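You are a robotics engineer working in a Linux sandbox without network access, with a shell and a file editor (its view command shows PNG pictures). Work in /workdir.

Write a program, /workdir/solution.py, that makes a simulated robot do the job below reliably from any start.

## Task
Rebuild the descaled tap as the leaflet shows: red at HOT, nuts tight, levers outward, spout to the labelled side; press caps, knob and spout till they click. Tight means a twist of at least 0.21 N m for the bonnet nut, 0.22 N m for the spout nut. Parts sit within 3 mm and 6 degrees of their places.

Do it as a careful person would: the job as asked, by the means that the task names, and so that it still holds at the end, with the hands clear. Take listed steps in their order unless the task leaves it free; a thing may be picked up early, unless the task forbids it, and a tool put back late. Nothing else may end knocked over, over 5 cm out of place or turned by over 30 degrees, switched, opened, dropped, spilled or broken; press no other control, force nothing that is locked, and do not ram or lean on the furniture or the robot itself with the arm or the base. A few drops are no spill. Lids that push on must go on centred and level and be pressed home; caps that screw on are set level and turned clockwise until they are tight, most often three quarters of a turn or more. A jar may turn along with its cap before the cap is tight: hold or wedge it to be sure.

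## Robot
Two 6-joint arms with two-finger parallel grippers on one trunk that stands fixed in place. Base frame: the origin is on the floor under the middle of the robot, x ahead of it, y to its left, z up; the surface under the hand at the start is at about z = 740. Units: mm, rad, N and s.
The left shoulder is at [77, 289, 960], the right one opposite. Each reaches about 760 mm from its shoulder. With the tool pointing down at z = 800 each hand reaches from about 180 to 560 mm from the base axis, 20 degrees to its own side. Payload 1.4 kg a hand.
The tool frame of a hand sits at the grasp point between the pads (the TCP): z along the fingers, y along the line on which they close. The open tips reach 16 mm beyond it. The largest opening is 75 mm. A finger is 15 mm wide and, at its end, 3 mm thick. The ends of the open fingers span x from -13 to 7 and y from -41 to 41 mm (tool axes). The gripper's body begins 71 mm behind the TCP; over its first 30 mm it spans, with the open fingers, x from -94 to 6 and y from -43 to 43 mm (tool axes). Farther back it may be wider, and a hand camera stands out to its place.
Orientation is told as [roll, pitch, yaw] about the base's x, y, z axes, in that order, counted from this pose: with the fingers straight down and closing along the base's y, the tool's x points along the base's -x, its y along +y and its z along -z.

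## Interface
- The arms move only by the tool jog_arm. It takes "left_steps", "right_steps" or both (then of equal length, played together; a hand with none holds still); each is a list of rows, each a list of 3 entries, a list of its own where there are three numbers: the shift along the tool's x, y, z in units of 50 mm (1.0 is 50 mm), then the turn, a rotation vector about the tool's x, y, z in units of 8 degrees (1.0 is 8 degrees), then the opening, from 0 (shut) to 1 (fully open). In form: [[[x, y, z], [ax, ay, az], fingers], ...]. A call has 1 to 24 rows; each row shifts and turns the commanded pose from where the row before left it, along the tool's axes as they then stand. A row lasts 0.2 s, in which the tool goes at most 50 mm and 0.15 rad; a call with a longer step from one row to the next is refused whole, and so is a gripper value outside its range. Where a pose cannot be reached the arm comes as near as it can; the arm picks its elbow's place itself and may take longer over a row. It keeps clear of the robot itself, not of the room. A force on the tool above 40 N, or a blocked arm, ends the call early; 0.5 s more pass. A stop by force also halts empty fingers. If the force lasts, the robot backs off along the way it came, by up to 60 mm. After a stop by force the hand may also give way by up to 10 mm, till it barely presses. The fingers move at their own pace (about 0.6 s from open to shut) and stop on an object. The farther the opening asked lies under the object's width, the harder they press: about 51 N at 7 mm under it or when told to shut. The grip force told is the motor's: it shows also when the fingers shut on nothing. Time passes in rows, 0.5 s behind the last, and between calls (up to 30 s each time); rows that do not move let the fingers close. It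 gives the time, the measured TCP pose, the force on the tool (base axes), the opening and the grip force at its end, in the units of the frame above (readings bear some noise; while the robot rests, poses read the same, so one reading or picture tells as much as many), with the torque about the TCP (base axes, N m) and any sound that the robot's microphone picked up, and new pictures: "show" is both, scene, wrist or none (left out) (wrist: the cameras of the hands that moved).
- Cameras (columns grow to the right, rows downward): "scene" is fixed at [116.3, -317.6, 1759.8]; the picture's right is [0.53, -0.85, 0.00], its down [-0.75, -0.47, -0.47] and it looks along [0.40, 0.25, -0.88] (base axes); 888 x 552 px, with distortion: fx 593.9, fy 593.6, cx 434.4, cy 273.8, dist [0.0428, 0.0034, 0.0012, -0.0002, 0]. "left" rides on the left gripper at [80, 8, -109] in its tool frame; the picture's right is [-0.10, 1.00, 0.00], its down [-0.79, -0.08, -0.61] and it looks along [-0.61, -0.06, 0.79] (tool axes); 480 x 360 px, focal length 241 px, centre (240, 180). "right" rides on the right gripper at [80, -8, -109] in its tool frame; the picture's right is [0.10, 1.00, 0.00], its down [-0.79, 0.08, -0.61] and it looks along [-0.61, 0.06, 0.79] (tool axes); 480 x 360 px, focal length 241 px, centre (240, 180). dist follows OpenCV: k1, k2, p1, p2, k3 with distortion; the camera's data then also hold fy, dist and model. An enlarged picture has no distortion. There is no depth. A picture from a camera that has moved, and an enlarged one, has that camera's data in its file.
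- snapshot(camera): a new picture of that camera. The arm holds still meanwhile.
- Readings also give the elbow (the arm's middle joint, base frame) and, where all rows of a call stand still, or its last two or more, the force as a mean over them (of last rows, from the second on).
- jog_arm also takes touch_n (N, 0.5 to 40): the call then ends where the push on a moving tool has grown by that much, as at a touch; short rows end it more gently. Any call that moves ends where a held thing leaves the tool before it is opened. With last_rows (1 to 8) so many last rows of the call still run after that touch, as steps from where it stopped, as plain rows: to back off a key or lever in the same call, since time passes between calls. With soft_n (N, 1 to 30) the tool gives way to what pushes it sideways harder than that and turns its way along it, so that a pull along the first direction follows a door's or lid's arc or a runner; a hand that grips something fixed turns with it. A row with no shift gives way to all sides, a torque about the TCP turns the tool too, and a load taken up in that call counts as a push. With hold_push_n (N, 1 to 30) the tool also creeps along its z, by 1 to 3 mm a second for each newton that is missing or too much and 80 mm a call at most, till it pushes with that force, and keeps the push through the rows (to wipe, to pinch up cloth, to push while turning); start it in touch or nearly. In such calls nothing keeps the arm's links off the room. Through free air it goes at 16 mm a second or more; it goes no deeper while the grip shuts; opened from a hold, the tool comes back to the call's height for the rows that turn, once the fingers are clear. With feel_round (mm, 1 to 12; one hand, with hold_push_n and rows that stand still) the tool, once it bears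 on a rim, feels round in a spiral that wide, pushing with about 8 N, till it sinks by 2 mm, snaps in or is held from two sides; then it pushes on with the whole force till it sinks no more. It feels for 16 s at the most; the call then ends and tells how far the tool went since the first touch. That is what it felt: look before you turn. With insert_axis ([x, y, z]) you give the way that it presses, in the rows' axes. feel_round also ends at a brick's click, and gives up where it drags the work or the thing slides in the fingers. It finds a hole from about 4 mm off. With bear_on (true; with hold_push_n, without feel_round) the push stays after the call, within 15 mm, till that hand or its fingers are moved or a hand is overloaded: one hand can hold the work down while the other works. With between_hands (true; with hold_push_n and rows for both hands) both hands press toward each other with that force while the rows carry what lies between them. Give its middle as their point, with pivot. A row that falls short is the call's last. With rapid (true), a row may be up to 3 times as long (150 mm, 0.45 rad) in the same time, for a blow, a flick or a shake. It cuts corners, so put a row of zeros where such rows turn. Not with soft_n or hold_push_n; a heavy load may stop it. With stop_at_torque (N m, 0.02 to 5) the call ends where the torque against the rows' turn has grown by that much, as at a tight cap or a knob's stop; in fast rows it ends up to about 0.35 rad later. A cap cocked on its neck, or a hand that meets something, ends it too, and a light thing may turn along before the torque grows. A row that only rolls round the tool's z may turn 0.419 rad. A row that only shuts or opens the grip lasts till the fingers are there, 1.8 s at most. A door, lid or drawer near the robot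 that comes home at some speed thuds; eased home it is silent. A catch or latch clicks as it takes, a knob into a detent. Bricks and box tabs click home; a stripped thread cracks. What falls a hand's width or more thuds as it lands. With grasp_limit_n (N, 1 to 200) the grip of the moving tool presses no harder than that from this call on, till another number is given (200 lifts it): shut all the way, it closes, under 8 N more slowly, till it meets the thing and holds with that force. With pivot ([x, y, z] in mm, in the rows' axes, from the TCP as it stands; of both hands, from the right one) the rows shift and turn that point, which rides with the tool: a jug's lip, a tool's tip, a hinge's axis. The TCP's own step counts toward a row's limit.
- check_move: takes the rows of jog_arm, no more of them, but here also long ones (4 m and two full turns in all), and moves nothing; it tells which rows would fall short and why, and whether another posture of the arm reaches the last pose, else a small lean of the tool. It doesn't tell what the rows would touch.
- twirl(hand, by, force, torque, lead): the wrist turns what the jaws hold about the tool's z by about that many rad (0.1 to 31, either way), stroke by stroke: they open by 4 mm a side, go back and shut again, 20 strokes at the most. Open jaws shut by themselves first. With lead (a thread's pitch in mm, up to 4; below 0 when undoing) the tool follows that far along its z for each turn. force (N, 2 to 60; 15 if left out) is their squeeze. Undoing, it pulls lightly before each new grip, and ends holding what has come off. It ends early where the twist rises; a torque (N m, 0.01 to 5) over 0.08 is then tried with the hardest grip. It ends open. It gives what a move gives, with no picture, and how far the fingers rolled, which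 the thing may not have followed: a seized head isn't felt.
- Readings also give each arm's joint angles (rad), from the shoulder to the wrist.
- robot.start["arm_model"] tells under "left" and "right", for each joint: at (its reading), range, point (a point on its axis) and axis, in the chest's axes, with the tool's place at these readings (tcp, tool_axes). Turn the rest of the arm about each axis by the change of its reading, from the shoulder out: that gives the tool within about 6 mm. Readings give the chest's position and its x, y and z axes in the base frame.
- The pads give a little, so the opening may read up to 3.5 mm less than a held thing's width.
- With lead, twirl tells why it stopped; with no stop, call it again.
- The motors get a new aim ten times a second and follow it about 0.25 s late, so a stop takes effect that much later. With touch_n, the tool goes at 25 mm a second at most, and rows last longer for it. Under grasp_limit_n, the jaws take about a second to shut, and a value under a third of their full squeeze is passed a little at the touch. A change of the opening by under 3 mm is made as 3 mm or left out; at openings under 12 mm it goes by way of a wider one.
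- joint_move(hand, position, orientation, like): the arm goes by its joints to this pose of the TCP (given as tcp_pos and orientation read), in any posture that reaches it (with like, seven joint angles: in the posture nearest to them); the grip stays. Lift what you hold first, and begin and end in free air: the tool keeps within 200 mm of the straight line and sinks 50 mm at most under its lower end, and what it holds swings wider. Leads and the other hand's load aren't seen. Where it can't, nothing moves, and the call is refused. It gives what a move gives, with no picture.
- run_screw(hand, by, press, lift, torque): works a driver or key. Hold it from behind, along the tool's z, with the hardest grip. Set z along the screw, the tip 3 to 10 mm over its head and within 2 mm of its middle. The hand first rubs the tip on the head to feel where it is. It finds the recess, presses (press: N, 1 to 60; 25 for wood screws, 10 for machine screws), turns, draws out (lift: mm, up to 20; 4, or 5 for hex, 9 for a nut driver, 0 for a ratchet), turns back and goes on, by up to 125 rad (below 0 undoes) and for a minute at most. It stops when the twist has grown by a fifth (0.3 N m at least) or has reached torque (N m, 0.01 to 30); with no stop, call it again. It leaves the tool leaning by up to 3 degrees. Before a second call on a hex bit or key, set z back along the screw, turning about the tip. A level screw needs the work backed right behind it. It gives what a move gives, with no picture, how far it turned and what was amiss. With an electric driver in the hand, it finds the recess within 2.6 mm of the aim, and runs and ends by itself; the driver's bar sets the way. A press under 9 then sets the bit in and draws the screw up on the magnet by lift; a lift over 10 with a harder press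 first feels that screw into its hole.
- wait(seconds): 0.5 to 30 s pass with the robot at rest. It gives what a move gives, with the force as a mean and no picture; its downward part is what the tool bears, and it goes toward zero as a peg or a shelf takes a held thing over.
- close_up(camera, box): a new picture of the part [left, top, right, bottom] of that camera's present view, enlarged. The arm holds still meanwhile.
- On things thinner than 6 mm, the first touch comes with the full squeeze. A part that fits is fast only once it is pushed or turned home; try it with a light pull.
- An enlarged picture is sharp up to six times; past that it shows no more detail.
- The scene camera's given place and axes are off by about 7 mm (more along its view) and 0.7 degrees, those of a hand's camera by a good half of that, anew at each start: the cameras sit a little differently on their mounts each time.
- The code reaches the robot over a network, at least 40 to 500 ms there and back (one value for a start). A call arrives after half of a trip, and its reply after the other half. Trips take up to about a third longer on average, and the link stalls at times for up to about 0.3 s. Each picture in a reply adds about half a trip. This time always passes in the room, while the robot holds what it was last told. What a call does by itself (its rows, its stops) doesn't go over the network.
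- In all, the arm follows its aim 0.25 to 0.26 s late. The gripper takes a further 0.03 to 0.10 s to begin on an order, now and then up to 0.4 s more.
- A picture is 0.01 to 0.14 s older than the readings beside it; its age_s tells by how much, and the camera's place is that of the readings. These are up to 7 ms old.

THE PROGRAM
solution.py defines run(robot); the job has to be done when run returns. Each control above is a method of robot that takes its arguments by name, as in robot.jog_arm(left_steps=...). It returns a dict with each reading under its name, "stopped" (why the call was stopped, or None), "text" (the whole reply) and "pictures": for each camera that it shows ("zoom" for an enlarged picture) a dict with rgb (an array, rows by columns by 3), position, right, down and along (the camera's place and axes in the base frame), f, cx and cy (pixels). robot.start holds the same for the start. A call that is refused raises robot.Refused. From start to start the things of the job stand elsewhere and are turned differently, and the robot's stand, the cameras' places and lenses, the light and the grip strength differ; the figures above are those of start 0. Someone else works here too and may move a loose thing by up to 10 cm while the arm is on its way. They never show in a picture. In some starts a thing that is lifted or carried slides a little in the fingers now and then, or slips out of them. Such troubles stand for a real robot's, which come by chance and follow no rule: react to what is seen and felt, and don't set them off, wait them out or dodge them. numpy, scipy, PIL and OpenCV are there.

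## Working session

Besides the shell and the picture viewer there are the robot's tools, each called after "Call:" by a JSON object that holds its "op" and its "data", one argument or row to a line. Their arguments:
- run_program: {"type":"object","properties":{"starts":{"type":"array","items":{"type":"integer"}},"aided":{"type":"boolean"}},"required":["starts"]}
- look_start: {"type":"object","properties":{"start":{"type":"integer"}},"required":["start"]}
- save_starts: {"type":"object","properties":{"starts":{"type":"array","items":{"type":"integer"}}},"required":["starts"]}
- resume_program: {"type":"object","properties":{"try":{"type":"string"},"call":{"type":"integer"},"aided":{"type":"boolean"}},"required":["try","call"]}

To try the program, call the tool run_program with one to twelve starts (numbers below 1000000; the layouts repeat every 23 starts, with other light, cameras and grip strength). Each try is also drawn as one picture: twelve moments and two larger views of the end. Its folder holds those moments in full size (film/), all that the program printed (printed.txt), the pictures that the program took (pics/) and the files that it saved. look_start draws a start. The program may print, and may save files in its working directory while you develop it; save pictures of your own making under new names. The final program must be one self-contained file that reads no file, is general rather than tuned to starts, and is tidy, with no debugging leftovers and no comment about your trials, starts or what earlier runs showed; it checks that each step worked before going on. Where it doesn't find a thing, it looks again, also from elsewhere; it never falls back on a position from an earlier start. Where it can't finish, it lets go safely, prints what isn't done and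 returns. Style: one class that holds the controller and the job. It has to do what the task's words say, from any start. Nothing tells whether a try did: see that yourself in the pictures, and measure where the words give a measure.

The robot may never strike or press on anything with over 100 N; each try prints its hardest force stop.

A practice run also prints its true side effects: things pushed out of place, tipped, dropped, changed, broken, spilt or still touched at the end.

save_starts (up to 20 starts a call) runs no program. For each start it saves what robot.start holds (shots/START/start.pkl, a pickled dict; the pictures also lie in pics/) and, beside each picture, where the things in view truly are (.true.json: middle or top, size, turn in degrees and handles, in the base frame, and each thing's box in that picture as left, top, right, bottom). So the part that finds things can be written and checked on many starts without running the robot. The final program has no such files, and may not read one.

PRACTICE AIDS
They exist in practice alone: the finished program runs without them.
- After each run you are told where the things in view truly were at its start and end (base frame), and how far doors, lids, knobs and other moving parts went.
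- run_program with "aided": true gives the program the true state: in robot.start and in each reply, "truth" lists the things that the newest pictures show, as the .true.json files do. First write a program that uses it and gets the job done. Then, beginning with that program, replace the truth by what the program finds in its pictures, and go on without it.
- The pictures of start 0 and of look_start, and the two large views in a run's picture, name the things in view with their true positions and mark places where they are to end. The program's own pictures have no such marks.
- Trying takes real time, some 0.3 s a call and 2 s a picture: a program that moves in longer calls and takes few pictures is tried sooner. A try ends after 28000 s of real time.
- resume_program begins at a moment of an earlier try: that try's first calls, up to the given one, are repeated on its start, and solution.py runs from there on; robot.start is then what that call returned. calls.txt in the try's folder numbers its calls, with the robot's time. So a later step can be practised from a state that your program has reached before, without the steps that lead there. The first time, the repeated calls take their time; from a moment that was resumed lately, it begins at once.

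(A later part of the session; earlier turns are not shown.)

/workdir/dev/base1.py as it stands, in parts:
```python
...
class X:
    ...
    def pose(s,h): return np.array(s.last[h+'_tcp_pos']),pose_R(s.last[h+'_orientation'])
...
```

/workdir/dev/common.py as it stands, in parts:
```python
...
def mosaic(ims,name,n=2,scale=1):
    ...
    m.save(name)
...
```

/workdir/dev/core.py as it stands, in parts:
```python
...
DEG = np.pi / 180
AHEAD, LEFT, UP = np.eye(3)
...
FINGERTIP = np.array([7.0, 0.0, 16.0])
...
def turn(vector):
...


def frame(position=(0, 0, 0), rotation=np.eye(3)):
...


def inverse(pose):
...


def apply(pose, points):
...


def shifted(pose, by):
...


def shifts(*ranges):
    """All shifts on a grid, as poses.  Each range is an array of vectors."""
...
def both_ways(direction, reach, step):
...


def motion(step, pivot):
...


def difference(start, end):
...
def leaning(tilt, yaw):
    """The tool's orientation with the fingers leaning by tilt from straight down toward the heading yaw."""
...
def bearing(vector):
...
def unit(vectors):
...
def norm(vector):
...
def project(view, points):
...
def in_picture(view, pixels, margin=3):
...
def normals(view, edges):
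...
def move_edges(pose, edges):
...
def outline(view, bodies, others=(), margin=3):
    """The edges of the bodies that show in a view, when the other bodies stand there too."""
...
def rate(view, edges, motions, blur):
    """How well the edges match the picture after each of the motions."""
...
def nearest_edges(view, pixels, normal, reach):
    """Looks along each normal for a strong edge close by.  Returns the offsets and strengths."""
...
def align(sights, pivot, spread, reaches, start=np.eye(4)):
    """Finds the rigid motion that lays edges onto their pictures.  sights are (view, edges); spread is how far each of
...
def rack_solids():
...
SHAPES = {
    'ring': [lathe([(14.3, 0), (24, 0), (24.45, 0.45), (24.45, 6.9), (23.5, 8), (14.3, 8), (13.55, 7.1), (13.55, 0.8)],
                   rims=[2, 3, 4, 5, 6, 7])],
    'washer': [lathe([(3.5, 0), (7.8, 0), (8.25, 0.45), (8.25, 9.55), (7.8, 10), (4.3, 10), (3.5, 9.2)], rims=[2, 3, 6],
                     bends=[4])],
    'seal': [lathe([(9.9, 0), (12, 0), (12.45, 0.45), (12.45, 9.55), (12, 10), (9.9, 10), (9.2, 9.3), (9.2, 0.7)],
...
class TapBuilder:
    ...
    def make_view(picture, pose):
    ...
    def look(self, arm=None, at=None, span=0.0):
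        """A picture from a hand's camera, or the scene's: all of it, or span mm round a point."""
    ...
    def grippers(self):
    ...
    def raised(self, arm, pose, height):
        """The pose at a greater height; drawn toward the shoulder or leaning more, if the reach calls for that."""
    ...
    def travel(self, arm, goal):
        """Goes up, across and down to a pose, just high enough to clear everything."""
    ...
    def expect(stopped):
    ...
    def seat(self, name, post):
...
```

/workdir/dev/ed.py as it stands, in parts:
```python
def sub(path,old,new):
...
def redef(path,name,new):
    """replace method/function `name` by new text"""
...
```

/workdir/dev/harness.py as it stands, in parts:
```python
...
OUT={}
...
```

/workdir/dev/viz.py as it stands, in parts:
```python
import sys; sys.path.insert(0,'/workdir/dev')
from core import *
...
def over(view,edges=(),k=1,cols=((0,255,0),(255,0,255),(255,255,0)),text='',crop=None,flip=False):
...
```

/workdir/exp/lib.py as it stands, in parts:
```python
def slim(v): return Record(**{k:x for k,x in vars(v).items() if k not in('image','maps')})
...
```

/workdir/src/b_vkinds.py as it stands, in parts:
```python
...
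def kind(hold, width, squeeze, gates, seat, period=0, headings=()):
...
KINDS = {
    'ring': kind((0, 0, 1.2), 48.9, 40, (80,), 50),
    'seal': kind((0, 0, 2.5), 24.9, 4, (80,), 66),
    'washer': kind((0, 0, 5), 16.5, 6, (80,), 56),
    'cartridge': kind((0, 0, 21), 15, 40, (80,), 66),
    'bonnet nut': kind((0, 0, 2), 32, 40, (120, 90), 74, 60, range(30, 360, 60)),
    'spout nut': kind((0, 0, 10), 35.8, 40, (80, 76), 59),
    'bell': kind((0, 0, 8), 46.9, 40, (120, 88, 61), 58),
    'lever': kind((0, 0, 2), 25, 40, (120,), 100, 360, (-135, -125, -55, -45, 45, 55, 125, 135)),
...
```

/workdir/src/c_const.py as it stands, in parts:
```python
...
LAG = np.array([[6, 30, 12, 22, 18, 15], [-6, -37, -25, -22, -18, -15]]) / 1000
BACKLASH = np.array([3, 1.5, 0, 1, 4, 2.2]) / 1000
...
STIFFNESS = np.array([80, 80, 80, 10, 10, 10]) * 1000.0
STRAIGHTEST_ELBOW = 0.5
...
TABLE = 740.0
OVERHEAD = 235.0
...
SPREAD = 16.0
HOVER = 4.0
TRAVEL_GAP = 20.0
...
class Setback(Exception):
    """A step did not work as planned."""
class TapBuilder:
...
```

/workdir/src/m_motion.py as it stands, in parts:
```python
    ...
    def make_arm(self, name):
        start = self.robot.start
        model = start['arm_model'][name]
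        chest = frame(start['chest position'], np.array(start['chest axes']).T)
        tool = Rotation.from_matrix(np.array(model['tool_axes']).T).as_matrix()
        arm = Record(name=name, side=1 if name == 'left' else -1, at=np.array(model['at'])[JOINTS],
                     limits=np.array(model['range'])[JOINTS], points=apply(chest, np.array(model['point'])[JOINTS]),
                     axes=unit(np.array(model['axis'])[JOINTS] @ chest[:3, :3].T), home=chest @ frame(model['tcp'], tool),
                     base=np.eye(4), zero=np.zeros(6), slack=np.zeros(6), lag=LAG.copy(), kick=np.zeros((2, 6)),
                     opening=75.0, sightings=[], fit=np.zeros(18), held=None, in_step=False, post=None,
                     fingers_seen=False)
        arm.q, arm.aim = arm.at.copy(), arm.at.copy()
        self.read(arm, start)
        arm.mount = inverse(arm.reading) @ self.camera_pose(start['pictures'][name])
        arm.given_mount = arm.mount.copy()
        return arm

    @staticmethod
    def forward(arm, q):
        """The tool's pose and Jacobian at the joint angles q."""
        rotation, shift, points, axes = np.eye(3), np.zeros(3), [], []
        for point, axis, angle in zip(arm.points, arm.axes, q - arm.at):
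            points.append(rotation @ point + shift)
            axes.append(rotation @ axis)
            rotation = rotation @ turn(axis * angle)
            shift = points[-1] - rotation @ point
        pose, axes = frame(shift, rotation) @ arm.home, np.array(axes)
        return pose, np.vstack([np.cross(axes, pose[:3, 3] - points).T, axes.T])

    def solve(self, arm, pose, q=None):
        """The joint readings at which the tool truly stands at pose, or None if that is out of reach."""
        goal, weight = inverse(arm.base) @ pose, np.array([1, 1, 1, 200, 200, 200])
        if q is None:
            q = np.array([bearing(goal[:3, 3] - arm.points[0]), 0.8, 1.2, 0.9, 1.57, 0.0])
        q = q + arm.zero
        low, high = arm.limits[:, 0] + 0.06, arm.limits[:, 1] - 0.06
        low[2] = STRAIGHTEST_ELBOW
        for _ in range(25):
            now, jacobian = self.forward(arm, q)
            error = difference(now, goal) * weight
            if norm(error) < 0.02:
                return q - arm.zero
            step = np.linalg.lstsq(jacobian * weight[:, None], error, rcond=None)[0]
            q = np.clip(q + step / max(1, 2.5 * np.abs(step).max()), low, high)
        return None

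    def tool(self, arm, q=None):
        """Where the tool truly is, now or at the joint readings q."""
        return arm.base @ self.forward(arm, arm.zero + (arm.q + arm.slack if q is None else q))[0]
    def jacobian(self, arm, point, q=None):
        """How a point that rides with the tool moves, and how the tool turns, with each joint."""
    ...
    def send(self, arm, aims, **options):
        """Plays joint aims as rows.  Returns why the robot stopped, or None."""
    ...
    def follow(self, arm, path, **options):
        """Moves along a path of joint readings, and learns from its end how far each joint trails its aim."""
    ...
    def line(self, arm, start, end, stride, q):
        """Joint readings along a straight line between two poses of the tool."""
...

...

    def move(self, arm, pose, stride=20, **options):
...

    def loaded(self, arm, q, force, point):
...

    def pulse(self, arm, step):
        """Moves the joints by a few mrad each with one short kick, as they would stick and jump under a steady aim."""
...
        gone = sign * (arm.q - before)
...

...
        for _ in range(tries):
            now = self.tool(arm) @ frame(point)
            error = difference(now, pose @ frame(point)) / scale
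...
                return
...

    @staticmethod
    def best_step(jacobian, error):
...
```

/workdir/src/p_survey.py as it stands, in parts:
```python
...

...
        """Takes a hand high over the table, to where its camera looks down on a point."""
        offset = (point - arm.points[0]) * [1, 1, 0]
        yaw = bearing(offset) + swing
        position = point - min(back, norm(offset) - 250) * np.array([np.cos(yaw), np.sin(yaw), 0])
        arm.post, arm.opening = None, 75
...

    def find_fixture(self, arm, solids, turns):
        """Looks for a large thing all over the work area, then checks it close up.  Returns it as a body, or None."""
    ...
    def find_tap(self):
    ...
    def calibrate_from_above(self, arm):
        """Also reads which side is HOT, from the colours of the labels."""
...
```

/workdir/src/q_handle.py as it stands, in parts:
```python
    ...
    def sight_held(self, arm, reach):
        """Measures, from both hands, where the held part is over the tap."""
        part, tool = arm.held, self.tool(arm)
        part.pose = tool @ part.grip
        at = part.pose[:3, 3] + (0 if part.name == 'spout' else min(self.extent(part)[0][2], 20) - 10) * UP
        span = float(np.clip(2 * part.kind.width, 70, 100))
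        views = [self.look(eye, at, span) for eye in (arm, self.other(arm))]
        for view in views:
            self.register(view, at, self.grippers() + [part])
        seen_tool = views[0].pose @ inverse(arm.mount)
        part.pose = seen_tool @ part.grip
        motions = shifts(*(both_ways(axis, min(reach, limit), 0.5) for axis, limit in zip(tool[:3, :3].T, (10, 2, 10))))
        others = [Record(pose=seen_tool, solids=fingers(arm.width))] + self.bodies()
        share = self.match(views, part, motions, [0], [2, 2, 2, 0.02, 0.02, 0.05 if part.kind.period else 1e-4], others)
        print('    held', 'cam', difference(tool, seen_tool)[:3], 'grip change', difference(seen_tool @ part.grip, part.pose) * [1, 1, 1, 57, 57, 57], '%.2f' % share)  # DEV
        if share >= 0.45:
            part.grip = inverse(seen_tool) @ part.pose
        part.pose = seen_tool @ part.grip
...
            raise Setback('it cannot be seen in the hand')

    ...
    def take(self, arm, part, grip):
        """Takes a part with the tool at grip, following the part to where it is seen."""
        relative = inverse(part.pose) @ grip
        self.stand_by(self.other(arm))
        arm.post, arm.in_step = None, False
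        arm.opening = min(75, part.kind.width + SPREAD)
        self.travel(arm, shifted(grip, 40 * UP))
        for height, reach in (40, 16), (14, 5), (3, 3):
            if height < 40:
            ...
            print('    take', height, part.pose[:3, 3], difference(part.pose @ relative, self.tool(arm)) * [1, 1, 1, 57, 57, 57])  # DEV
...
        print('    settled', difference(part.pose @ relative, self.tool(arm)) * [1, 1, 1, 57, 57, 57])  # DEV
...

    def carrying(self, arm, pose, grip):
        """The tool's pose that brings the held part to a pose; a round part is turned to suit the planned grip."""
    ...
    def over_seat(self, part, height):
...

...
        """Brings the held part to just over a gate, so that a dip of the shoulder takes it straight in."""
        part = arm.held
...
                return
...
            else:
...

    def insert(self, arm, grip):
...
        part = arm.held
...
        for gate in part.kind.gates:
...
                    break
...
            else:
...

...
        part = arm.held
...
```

```bash
cd /workdir && cat > /tmp/e.py <<'E'
import sys; sys.path.insert(0,'/workdir/dev')
from ed import *
sub('src/c_const.py','''KICK = np.array([[9, 12, 2, 8, 8, 4], [9, 12, 2, 8, 8, 4]]) / 1000
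PULSE_YIELD = np.array([0.3, 0.6, 0.5, 0.44, 0.33, 0.37])
LONGEST_PULSE = np.array([12, 20, 20, 20, 15, 15]) / 1000
SCATTER = np.array([0.6, 2.0, 1.2, 0.8, 0.6, 0.6]) / 1000
''','''KICK = np.array([15, 45, 0, 30, 26, 19]) / 1000
PULSE_YIELD = np.array([0.45, 0.6, 1, 0.44, 0.33, 0.37])
LONGEST_PULSE = np.array([5, 8, 1, 14, 14, 20]) / 1000
SCATTER = np.array([1.5, 2.0, 0, 0.8, 0.6, 0.6]) / 1000
SHOULDER, ELBOW = 1, 2
''')
sub('src/c_const.py','HOVER = 2.5','HOVER = 4.0')
sub('src/m_motion.py','kick=KICK.copy(),','kick=np.zeros((2, 6)),')
redef('src/m_motion.py','pulse','''
    def pulse(self, arm, step):
        """Moves the joints by a few mrad each with one short kick, as they would stick and jump under a steady aim."""
        step = step / max(1.0, (np.abs(step) / LONGEST_PULSE).max())
        sign, size, way = np.sign(step), np.abs(step), ((step < 0).astype(int), np.arange(6))
        before, rest = arm.q, arm.q + LAG.mean(0)
        kick = sign * (KICK + arm.kick[way] + size / PULSE_YIELD)
        self.expect(self.send(arm, [rest, rest, rest + kick, rest + step, rest + step]))
        gone = sign * (arm.q - before)
        OUT.setdefault('pulses', []).append((arm.name, before, step, kick, arm.q - before))  # DEV
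        change = np.where(gone < 0.0005, np.maximum(size, 0.0012), 0.5 * (size - gone)) / PULSE_YIELD
        arm.kick[way] = np.clip(arm.kick[way] + np.abs(sign) * np.clip(change, -0.008, 0.005), -0.6 * KICK, 0.6 * KICK)
''')
redef('src/m_motion.py','settle','''
    def settle(self, arm, pose, point, tolerance, tries):
        """Brings a point of the tool to within tolerance of where it is with the tool at pose."""
        scale = np.r_[tolerance, [3 * DEG] * 3]
        for _ in range(tries):
            now = self.tool(arm) @ frame(point)
            error = difference(now, pose @ frame(point)) / scale
            step = self.best_step(self.jacobian(arm, now[:3, 3]) / scale[:, None], error)
            if np.abs(error).max() < 1 or not step.any():
                return
            self.pulse(arm, step)
''')
redef('src/m_motion.py','best_step','''
    @staticmethod
    def best_step(jacobian, error):
        """The joint step that is likely to leave the least error, given that every joint that moves also scatters.
        The elbow is left out: it jumps too far."""
        best, least = np.zeros(6), np.inf
        reach = np.linalg.norm(jacobian, axis=0)
        for choice in range(1, 64):
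            used = np.array([choice >> j & 1 for j in range(6)], bool)
            step = np.zeros(6)
            step[used] = np.linalg.lstsq(np.vstack([jacobian[:, used], np.diag(0.2 * reach[used])]),
                                         np.r_[error, np.zeros(used.sum())], rcond=None)[0]
            cost = norm(error - jacobian @ step) ** 2 + norm(reach * np.hypot(0.25 * step, SCATTER * used)) ** 2
            if cost < least and not used[ELBOW] and np.abs(step[used]).min() > 0.0006:
                best, least = step, cost
        return best

    def dip(self, arm, depth):
        """Lowers the tool with the shoulder alone, so that the other joints keep still, and gently, so that it stops on
        whatever it meets.  Returns how far it sank."""
        before, rest = self.tool(arm), arm.q + LAG.mean(0)
        goal = arm.q[SHOULDER] + depth / -self.jacobian(arm, before[:3, 3])[2, SHOULDER]
        lead, aim = 0.6 * LAG[0, SHOULDER], rest.copy()
        while lead < 1.7 * LAG[0, SHOULDER] and goal - arm.q[SHOULDER] > 0.002:
            start, aim = aim, rest.copy()
            aim[SHOULDER] = goal + lead
            self.expect(self.send(arm, [*np.linspace(start, aim, int(norm(aim - start) / 0.008) + 2)[1:], aim]))
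            print('      dip lead %.0f left %.1f' % (lead * 1000, (goal - arm.q[SHOULDER]) * 1000), arm.force)  # DEV
            lead += np.clip(goal - arm.q[SHOULDER], 0.004, 0.012)
        return before[2, 3] - self.tool(arm)[2, 3]
''')
redef('src/q_handle.py','dip','')
redef('src/q_handle.py','line_up','''
    def line_up(self, arm, gate):
        """Brings the held part to just over a gate, so that a dip of the shoulder takes it straight in."""
        part = arm.held
        for attempt in range(12):
            dip = self.jacobian(arm, part.pose[:3, 3])[:3, SHOULDER]
            height = part.pose[2, 3] - TABLE - gate
            near = 1 < height < HOVER + 3
            goal = shifted(self.over_seat(part, gate), ((height if near else HOVER) + 1) * dip / dip[2] - UP)
            step = difference(part.pose, self.carrying(arm, goal, self.tool(arm)) @ part.grip)
            print('    line_up', gate, 'h %.1f' % height, step * [1, 1, 1, 57, 57, 57])  # DEV
            askew = norm(step[3:]) > (2 + 0.2 * attempt) * DEG
            if near and not askew and norm(step[:2]) < 0.5 + 0.06 * attempt:
                return
            point = (self.tool(arm) @ part.grip)[:3, 3]
            if askew or norm(step[:2]) > 4 or step[2] < -5:
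                tool = motion(step, point) @ self.tool(arm)
                self.expect(self.follow(arm, self.lines(arm, [shifted(tool, max(8, -step[2]) * UP), shifted(tool, UP)], 4)))
            else:
                tool = shifted(self.tool(arm), step[:3])
            self.settle(arm, tool, part.grip[:3, 3], (0.4, 0.4, 2.0), 5)
            self.sight_held(arm, 3)
        raise Setback('it does not line up')
''')
redef('src/q_handle.py','insert','''
    def insert(self, arm, grip):
        """Takes the held part through its gates."""
        part = arm.held
        self.travel(arm, self.carrying(arm, self.over_seat(part, part.kind.gates[0] + 14), grip))
        self.sight_held(arm, 8)
        for gate in part.kind.gates:
            depth = min(7.0, gate - part.kind.seat, 4.0 if part.name == 'washer' else 7.0)
            for attempt in range(5):
                self.line_up(arm, gate)
                sunk = self.dip(arm, part.pose[2, 3] - TABLE - gate + depth)
                self.sight_held(arm, 7)
                print('    gate', gate, 'sunk', round(sunk, 1), 'at %.1f' % (part.pose[2, 3] - TABLE - gate), difference(part.seat, part.pose) * [1, 1, 0, 57, 57, 0])  # DEV
                if part.pose[2, 3] - TABLE < gate - min(2.0, depth / 2):
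                    break
                self.expect(self.move(arm, shifted(self.tool(arm), 12 * UP), 4))
                self.sight_held(arm, 5)
            else:
                raise Setback('it does not go on')

    def seated_tool(self, arm):
        """The tool's pose at which the held part, as it was seen last, would be in its seat."""
        part = arm.held
        return shifted(self.tool(arm), part.seat[:3, 3] - part.pose[:3, 3])
''')
sub('src/m_motion.py','''    def move(self, arm, pose, stride=20, **options):
        return self.follow(arm, self.line(arm, self.tool(arm), pose, stride, arm.q), **options)
''','''    def lines(self, arm, poses, stride):
        path = [arm.q]
        for start, end in zip([self.tool(arm), *poses], poses):
            path += self.line(arm, start, end, stride, path[-1])
        return path[1:]

    def move(self, arm, pose, stride=20, **options):
        return self.follow(arm, self.lines(arm, [pose], stride), **options)
''')
sub('src/q_handle.py','''        part.pose = seen_tool @ part.grip
        return share >= 0.45
''','''        part.pose = seen_tool @ part.grip
        if share < 0.45:
            raise Setback('it cannot be seen in the hand')
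''')
sub('src/q_handle.py','''Measures, from both hands, where the held part is over the tap.  Returns whether it was seen."""''','''Measures, from both hands, where the held part is over the tap."""''')
sub('src/q_handle.py','''self.settle(arm, part.pose @ relative, (1.0, 1.0, 0.6), point=FINGERTIP)''','''self.settle(arm, part.pose @ relative, FINGERTIP, (1.0, 1.0, 0.7), 10)''')
sub('src/b_vkinds.py',"kind((0, 0, 1.5), 48.9, 15,","kind((0, 0, 1.2), 48.9, 40,")
sub('src/b_vkinds.py',"kind((0, 0, 8), 46.9, 20,","kind((0, 0, 8), 46.9, 40,")
sub('src/b_vkinds.py',"kind((0, 0, 21), 15, 25,","kind((0, 0, 21), 15, 40,")
redef('src/p_survey.py','overlook','''
    def overlook(self, arm, point, back=100, swing=0.0, tilt=12 * DEG):
        """Takes a hand high over the table, to where its camera looks down on a point."""
        offset = (point - arm.points[0]) * [1, 1, 0]
        yaw = bearing(offset) + swing
        position = point - min(back, norm(offset) - 250) * np.array([np.cos(yaw), np.sin(yaw), 0])
        arm.post, arm.opening = None, 75
        self.travel(arm, self.raised(arm, frame([*position[:2], TABLE + OVERHEAD + 60 * (tilt - 12 * DEG)], leaning(tilt, yaw)), 0))
''')
E
python3 /tmp/e.py && cat > exp/m.py <<'E'
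def main(spy):
    b=TapBuilder(spy); b.find_tap(); OUT['v']=[]
    OUT['v'].append(('scene',slim(b.look(None,np.array([560,190,820.]),330)),b.grippers()[0].pose))
    OUT['v'].append(('scene',slim(b.look(None,np.array([540,110,850.]),200)),b.grippers()[0].pose))
    for a in b.left,b.right:
        b.calibrate_from_above(a)
        c=np.array([585,190,TABLE])
        for back,sw,tilt in ((200,0,40),(200,-25,40),(170,25,35),(120,0,25)) if a is b.left else ((260,0,45),(260,20,45)):
            b.overlook(a,c,back,sw*DEG,tilt*DEG)
            for p,span in ((c+[-20,0,80],330),(c+[0,55,50],150),(c+[-40,-70,110],220)):
                OUT['v'].append((a.name,slim(b.look(a,p,span)),b.tool(a)))
    OUT['tap']=b.tap.pose
E
dev/mk.sh exp/lib.py exp/m.py && echo ok
```

```text
ok
```

Call:
{"op": "run_program", "data": {
  "starts": [4,2,8]
}}

```text
start 4: the program ran to its end; ended at 104 s after 50 calls; force stops 0; side effects: none; picture: runs/015_start4/film.png
truly, at the start (base frame, mm): trim ring middle [406.0, -224.0, 744.0], turned -99.0 degrees; trim ring middle [378.0, -322.0, 744.0], turned -89.0 degrees; trim ring middle [421.0, -468.0, 744.0], turned -68.0 degrees; seat washer middle [407.0, 106.0, 745.0], turned -110.0 degrees; red cartridge middle [585.0, 220.0, 791.0], turned -90.0 degrees; valve bell middle [456.0, -318.0, 761.0], turned -94.0 degrees; tap lever middle [654.0, -234.0, 746.0], turned -107.0 degrees; seat washer middle [395.0, 159.0, 745.0], turned -57.0 degrees; blue cartridge middle [585.0, 275.0, 791.0], turned -90.0 degrees; valve bell middle [466.0, -394.0, 761.0], turned -99.0 degrees; tap lever middle [647.0, -447.0, 746.0], turned -127.0 degrees; spout seal middle [421.0, 46.0, 745.0], turned -59.0 degrees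; lift rod middle [585.0, 165.0, 785.0], turned -90.0 degrees; bonnet nut middle [490.0, 169.0, 747.0], turned -106.0 degrees; red index cap middle [553.0, -404.0, 746.0], turned -92.0 degrees; bonnet nut middle [437.0, 271.0, 747.0], turned -120.0 degrees
truly, at the end (base frame, mm): trim ring middle [406.0, -224.0, 744.0], turned -99.0 degrees; trim ring middle [378.0, -322.0, 744.0], turned -89.0 degrees; trim ring middle [421.0, -468.0, 744.0], turned -68.0 degrees; seat washer middle [407.0, 106.0, 745.0], turned -110.0 degrees; red cartridge middle [585.0, 220.0, 791.0], turned -90.0 degrees; valve bell middle [456.0, -318.0, 761.0], turned -94.0 degrees; tap lever middle [654.0, -234.0, 746.0], turned -107.0 degrees; seat washer middle [395.0, 159.0, 745.0], turned -57.0 degrees; blue cartridge middle [585.0, 275.0, 791.0], turned -90.0 degrees; valve bell middle [466.0, -394.0, 761.0], turned -99.0 degrees; tap lever middle [647.0, -447.0, 746.0], turned -127.0 degrees; spout seal middle [421.0, 46.0, 745.0], turned -59.0 degrees; lift rod middle [585.0, 165.0, 785.0], turned -90.0 degrees; bonnet nut middle [490.0, 169.0, 747.0], turned -106.0 degrees; red index cap middle [553.0, -404.0, 746.0], turned -92.0 degrees; bonnet nut middle [437.0, 271.0, 747.0], turned -120.0 degrees
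    fixture [0.4  0.79 0.32 0.38 0.27] [ 516.83 -105.28  740.  ] 0.4 0.93
    tap seen 0.81 [-6.22  0.14 -5.08]
    tap seen 0.88 [ 3.59  2.26 -0.8 ]
    tap seen 0.76 [ 1.31 -0.21  4.41]
    tap seen 0.80 [-7.53 -9.35 -5.35]
    tap seen 0.82 [1.31 0.91 2.81]
    tap seen 0.76 [-3.1  -2.24 -5.38]
calls 50 sim t 102.7 real 78 cpu 14

start 2: the program ran to its end; ended at 86 s after 49 calls; force stops 0; side effects: none; picture: runs/015_start2/film.png
truly, at the start (base frame, mm): trim ring middle [372.0, -281.0, 744.0], turned -95.0 degrees; trim ring middle [384.0, -354.0, 744.0], turned -68.0 degrees; trim ring middle [389.0, -428.0, 744.0], turned -91.0 degrees; seat washer middle [360.0, 155.0, 745.0], turned -118.0 degrees; red cartridge middle [585.0, 220.0, 791.0], turned -90.0 degrees; valve bell middle [467.0, -313.0, 761.0], turned -100.0 degrees; tap lever middle [640.0, -301.0, 746.0], turned -110.0 degrees; seat washer middle [365.0, 201.0, 745.0], turned -69.0 degrees; blue cartridge middle [585.0, 275.0, 791.0], turned -90.0 degrees; valve bell middle [474.0, -417.0, 761.0], turned -106.0 degrees; tap lever middle [586.0, -469.0, 746.0], turned -95.0 degrees; spout seal middle [362.0, -52.0, 745.0], turned -80.0 degrees; lift rod middle [585.0, 165.0, 785.0], turned -90.0 degrees; bonnet nut middle [474.0, 178.0, 747.0], turned -80.0 degrees; red index cap middle [582.0, -399.0, 746.0], turned -109.0 degrees; bonnet nut middle [459.0, 291.0, 747.0], turned -118.0 degrees
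truly, at the end (base frame, mm): trim ring middle [372.0, -281.0, 744.0], turned -95.0 degrees; trim ring middle [384.0, -354.0, 744.0], turned -68.0 degrees; trim ring middle [389.0, -428.0, 744.0], turned -91.0 degrees; seat washer middle [360.0, 155.0, 745.0], turned -118.0 degrees; red cartridge middle [585.0, 220.0, 791.0], turned -90.0 degrees; valve bell middle [467.0, -313.0, 761.0], turned -100.0 degrees; tap lever middle [640.0, -301.0, 746.0], turned -110.0 degrees; seat washer middle [365.0, 201.0, 745.0], turned -69.0 degrees; blue cartridge middle [585.0, 275.0, 791.0], turned -90.0 degrees; valve bell middle [474.0, -417.0, 761.0], turned -106.0 degrees; tap lever middle [586.0, -469.0, 746.0], turned -95.0 degrees; spout seal middle [362.0, -52.0, 745.0], turned -80.0 degrees; lift rod middle [585.0, 165.0, 785.0], turned -90.0 degrees; bonnet nut middle [474.0, 178.0, 747.0], turned -80.0 degrees; red index cap middle [582.0, -399.0, 746.0], turned -109.0 degrees; bonnet nut middle [459.0, 291.0, 747.0], turned -118.0 degrees
    fixture [0.39 0.79 0.46 0.48 0.34] [ 516.34 -102.46  740.  ] 0.7 0.96
    tap seen 0.70 [-11.    -7.58  -2.54]
    tap seen 0.79 [ 5.23  3.83 -0.2 ]
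    tap seen 0.69 [3.67 0.51 6.45]
    tap seen 0.76 [-3.28 -5.64 -1.23]
    tap seen 0.82 [ 0.52 -0.95  0.97]
    tap seen 0.77 [-1.8   0.36 -3.81]
calls 49 sim t 86.1 real 68 cpu 13

start 8: the program ran to its end; ended at 85 s after 48 calls; force stops 0; side effects: none; picture: runs/015_start8/film.png
truly, at the start (base frame, mm): trim ring middle [389.0, -277.0, 744.0], turned -92.0 degrees; trim ring middle [382.0, -348.0, 744.0], turned -96.0 degrees; trim ring middle [376.0, -450.0, 744.0], turned -76.0 degrees; seat washer middle [371.0, 58.0, 745.0], turned -115.0 degrees; red cartridge middle [585.0, 220.0, 791.0], turned -90.0 degrees; valve bell middle [407.0, -190.0, 761.0], turned -75.0 degrees; tap lever middle [589.0, -262.0, 746.0], turned -114.0 degrees; seat washer middle [460.0, 237.0, 745.0], turned -61.0 degrees; blue cartridge middle [585.0, 275.0, 791.0], turned -90.0 degrees; valve bell middle [463.0, -330.0, 761.0], turned -109.0 degrees; tap lever middle [646.0, -420.0, 746.0], turned -71.0 degrees; spout seal middle [416.0, 43.0, 745.0], turned -76.0 degrees; lift rod middle [585.0, 165.0, 785.0], turned -90.0 degrees; bonnet nut middle [490.0, 179.0, 747.0], turned -113.0 degrees; red index cap middle [529.0, -398.0, 746.0], turned -73.0 degrees; bonnet nut middle [383.0, 250.0, 747.0], turned -112.0 degrees
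truly, at the end (base frame, mm): trim ring middle [389.0, -277.0, 744.0], turned -92.0 degrees; trim ring middle [376.0, -450.0, 744.0], turned -76.0 degrees; seat washer middle [371.0, 58.0, 745.0], turned -115.0 degrees; red cartridge middle [585.0, 220.0, 791.0], turned -90.0 degrees; valve bell middle [407.0, -190.0, 761.0], turned -75.0 degrees; tap lever middle [589.0, -262.0, 746.0], turned -114.0 degrees; seat washer middle [460.0, 237.0, 745.0], turned -61.0 degrees; blue cartridge middle [585.0, 275.0, 791.0], turned -90.0 degrees; valve bell middle [463.0, -330.0, 761.0], turned -109.0 degrees; tap lever middle [646.0, -420.0, 746.0], turned -71.0 degrees; spout seal middle [416.0, 43.0, 745.0], turned -76.0 degrees; lift rod middle [585.0, 165.0, 785.0], turned -90.0 degrees; bonnet nut middle [490.0, 179.0, 747.0], turned -113.0 degrees; red index cap middle [529.0, -398.0, 746.0], turned -73.0 degrees; bonnet nut middle [383.0, 250.0, 747.0], turned -112.0 degrees; blue index cap middle [467.0, -265.0, 746.0], turned -76.0 degrees
    fixture [0.33 0.55 0.41 0.38 0.28] [ 517.6  -103.42  740.  ] 1.4 0.97
    tap seen 0.77 [ -5.19 -13.55  -0.33]
    tap seen 0.77 [ 1.19  3.9  -3.55]
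    tap seen 0.72 [0.36 2.17 4.01]
    tap seen 0.64 [-4.89 -3.28 -1.04]
    tap seen 0.77 [ 4.29 -2.56  1.36]
    tap seen 0.72 [-0.92 -2.59 -3.23]
calls 48 sim t 84.3 real 67 cpu 14
```

```bash
cd /workdir && cat > dev/r1.py <<'E'
from viz import *
L=pickle.load(open('runs/015_start4/log.pkl','rb')); V=L['out']['v']
ims=[over(v,[],k=390/v.rgb.shape[1],flip=n!='scene',text='%d %s'%(i,n)) for i,(n,v,T) in enumerate(V)]
mosaic(ims,'m1.png',4)
E
python3 dev/r1.py
```

```text
(no output)
```

View /workdir/m1.png

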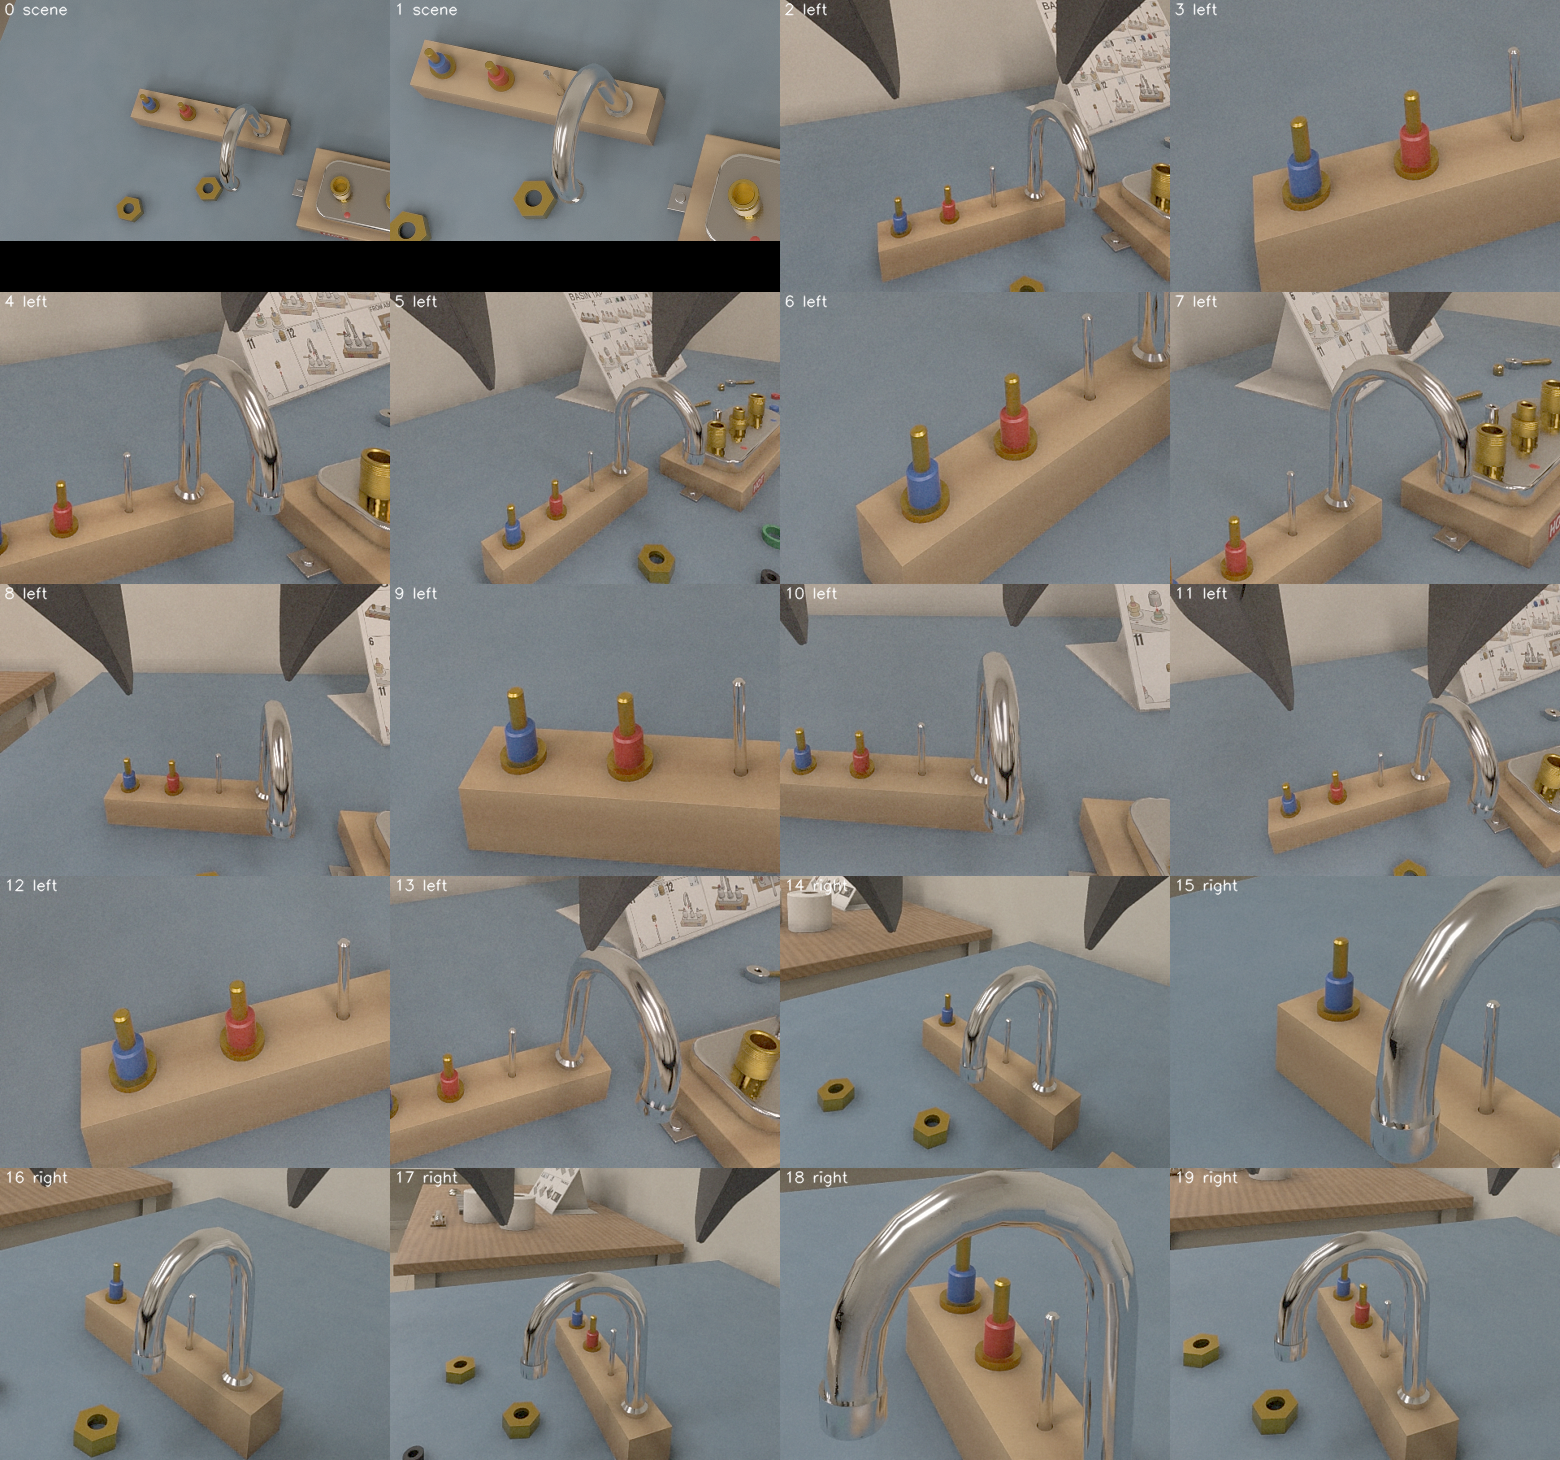

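```bash
cd /workdir && cat > dev/r2.py <<'E'
from viz import *
import sys
def full(v):
    w=TapBuilder.make_view(dict(rgb=v.rgb,f=v.f,cx=v.centre[0]+.5,cy=v.centre[1]+.5),v.pose); w.grain=v.grain; return w
L=pickle.load(open('runs/015_start%s/log.pkl'%sys.argv[1],'rb')); V=L['out']['v']
rack=Record(pose=frame([585,190,740]),solids=rack_solids())
carts=[Record(pose=frame([585,y,764]),solids=SHAPES['cartridge']) for y in (220,275)]
views=[]
for i in (1,2,5,8,11,14,17):
    v=full(V[i][1]); e=outline(v,[rack]+carts)
    g=shifts(both_ways(v.pose[:3,0],25,1),both_ways(v.pose[:3,1],25,1)); m=g[rate(v,e,g,2).argmax()]
    m,_,s=align([(v,e)],np.array([585,190,770.]),[8,8,8,.02,.02,.02],(6,4,3,2,1.5),m); v.pose=inverse(m)@v.pose; views.append(v); print(i,s)
    if i>1:
        w=full(V[i+2][1]); w.pose=v.pose; views.append(w)
def model(x,n=24):
    R,B,D,r,ro,ho=x[6:12]
    pose=motion(x[:6],np.array([585,110,778.]))@frame([585,110,778],turn(np.pi*UP))
    a=np.linspace(0,np.pi,n); bow=np.column_stack([B*(1-np.cos(a)),0*a,R+B*np.sin(a)])
    line=np.vstack([np.outer(np.linspace(10,R-3,16),UP),bow,[[2*B,0,z] for z in np.linspace(R-2,R-D+ho+1,4)],[[2*B,0,z] for z in np.linspace(R-D+ho-1,R-D+1,5)]])
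    rad=np.r_[[r]*(len(line)-5),[ro]*5]; t=unit(np.gradient(line,axis=0))
    return pose,apply(pose,line),t@pose[:3,:3].T,rad
def edges(v,x):
    pose,P,T,rad=model(x); side=unit(np.cross(T,v.pose[:3,3]-P)); R,B,D,r,ro,ho=x[6:12]
    out=[np.hstack([P+s*side*rad[:,None],T]) for s in (1,-1)]
    eye=apply(inverse(pose),v.pose[:3,3])
    for cx,rr,z in ((0,x[12],0),(0,x[12],x[13]),(2*B,ro,R-D),(2*B,ro,R-D+ho)):
        a=bearing(eye-[cx,0,0])+np.linspace(-1.2,1.2,14); c,s=np.cos(a),np.sin(a)
        out.append(move_edges(pose,np.column_stack([cx+rr*c,rr*s,0*a+z,-s,c,0*a])))
    return np.vstack(out)
x=np.r_[0,0,.5,0,-.059,0,88,48,20,9.3,10.5,10,12.4,6]; x0=x.copy(); sg=np.r_[2,2,1,.05,.05,.1,8,8,8,1,1,3,1,2]
for reach in (12,9,7,5,4,3,2,1.5):
    M=[]
    for v in views:
        e=edges(v,x); px,nr=project(v,e[:,:3]),normals(v,e); o,s=nearest_edges(v,px,nr,reach*v.grain); M.append((nr,px+nr*o[:,None],s/(s+3)*in_picture(v,px)))
    f=lambda x:np.concatenate([((project(v,edges(v,x)[:,:3])-m[1])*m[0]).sum(1)*m[2]/v.grain/(reach*.3) for v,m in zip(views,M)]+[(x-x0)/sg])
    x=least_squares(f,x,loss='cauchy',x_scale=sg,max_nfev=8).x
print(x[:3],x[3:6]/DEG,dict(zip('R B D r ro ho rc hc'.split(),x[6:].round(2))))
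mosaic([over(v,[edges(v,x)],k=1.05,flip=True) for v in views[2::2]],'m1.png',3)
E
for s in 2 8 4; do python3 dev/r2.py $s | tail -n1; done
```

```text
[-0.92  0.18  5.14] [ 0.63 -1.47  0.25] {'R': np.float64(80.25), 'B': np.float64(47.98), 'D': np.float64(22.32), 'r': np.float64(7.76), 'ro': np.float64(9.6), 'ho': np.float64(11.58), 'rc': np.float64(12.44), 'hc': np.float64(0.01)}
[-0.96  0.24  5.24] [ 0.78 -1.95 -0.29] {'R': np.float64(81.14), 'B': np.float64(47.72), 'D': np.float64(21.35), 'r': np.float64(7.84), 'ro': np.float64(10.55), 'ho': np.float64(11.81), 'rc': np.float64(12.51), 'hc': np.float64(0.01)}
[-0.79  0.29  5.3 ] [ 0.64 -1.48 -0.34] {'R': np.float64(80.53), 'B': np.float64(48.4), 'D': np.float64(22.94), 'r': np.float64(7.73), 'ro': np.float64(9.3), 'ho': np.float64(11.65), 'rc': np.float64(12.52), 'hc': np.float64(-0.0)}
```

View /workdir/m1.png

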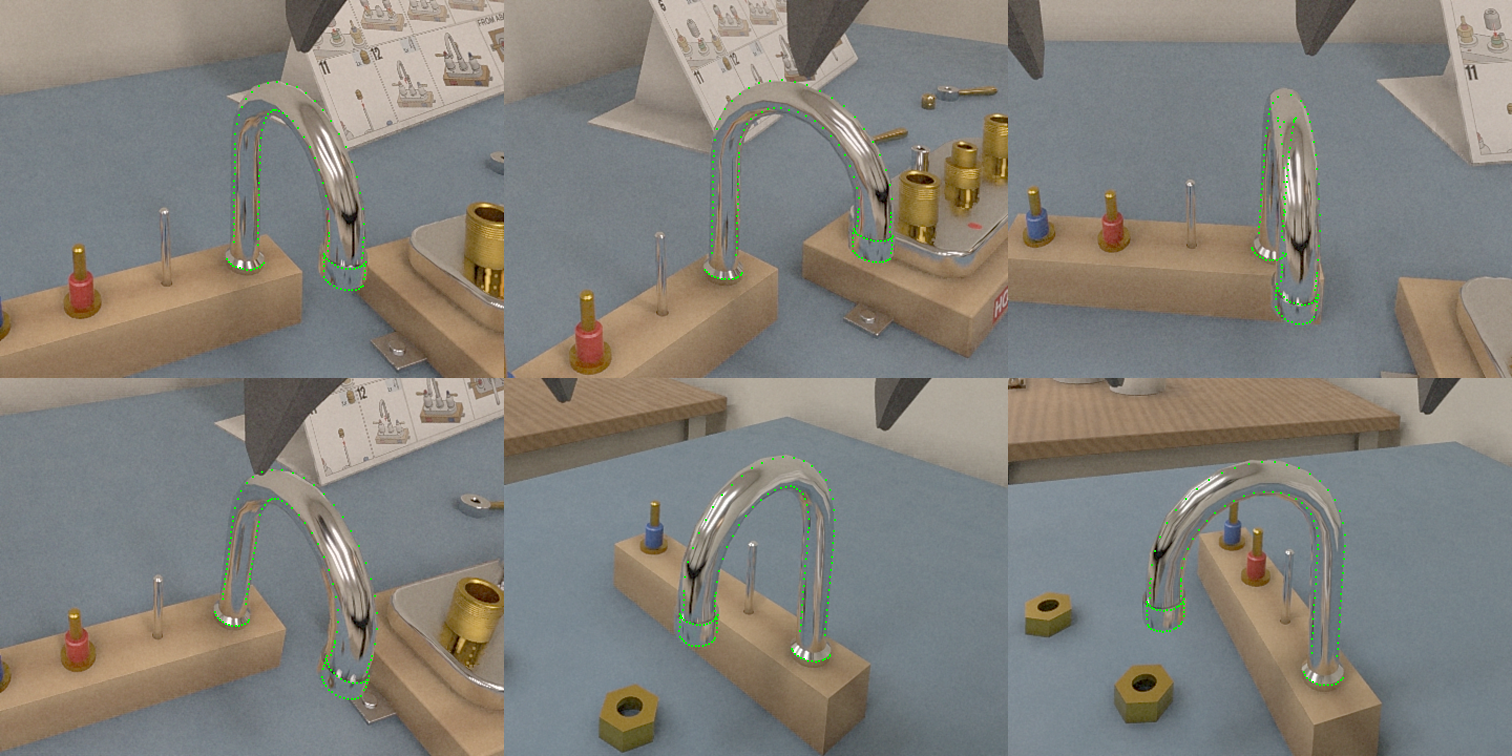

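```bash
cd /workdir && sed -i 's/sg=np.r_\[2,2,1,.05,.05,.1,8,8,8,1,1,3,1,2\]/sg=np.r_[2,2,.01,.05,.05,.1,8,8,8,.01,.01,3,1,2]/; s/(12,9,7,5,4,3,2,1.5)/(5,4,3,2,1.5,1.2)/; s/x=np.r_\[0,0,.5,0,-.059,0,88,48,20,9.3,10.5,10,12.4,6\]/x=np.r_[-.5,0,.3,0,-.03,0,85.5,48,22,9.3,10.5,11.6,12.4,5]/; s/for v in views\[2::2\]\]/for v in [views[i] for i in (2,4,10,12)]]/; s/k=1.05,flip=True/k=2.4,flip=True,crop=(np.array([537,110,850.]),330)/; s/m1.png.,3)/m1.png'"'"',2)/' dev/r2.py; for s in 2 8 4; do python3 dev/r2.py $s | tail -n1; done
```

```text
[-0.19  0.21  0.3 ] [-0.35 -2.31  0.17] {'R': np.float64(85.45), 'B': np.float64(47.73), 'D': np.float64(19.48), 'r': np.float64(8.97), 'ro': np.float64(10.72), 'ho': np.float64(11.37), 'rc': np.float64(7.46), 'hc': np.float64(0.22)}
[-0.31  0.38  0.3 ] [-0.02 -2.13 -0.03] {'R': np.float64(85.18), 'B': np.float64(47.88), 'D': np.float64(19.73), 'r': np.float64(9.11), 'ro': np.float64(10.5), 'ho': np.float64(11.52), 'rc': np.float64(12.49), 'hc': np.float64(4.68)}
[-0.48  0.42  0.3 ] [-0.13 -2.35 -0.03] {'R': np.float64(85.47), 'B': np.float64(47.76), 'D': np.float64(20.53), 'r': np.float64(9.29), 'ro': np.float64(10.5), 'ho': np.float64(11.65), 'rc': np.float64(12.36), 'hc': np.float64(4.89)}
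```

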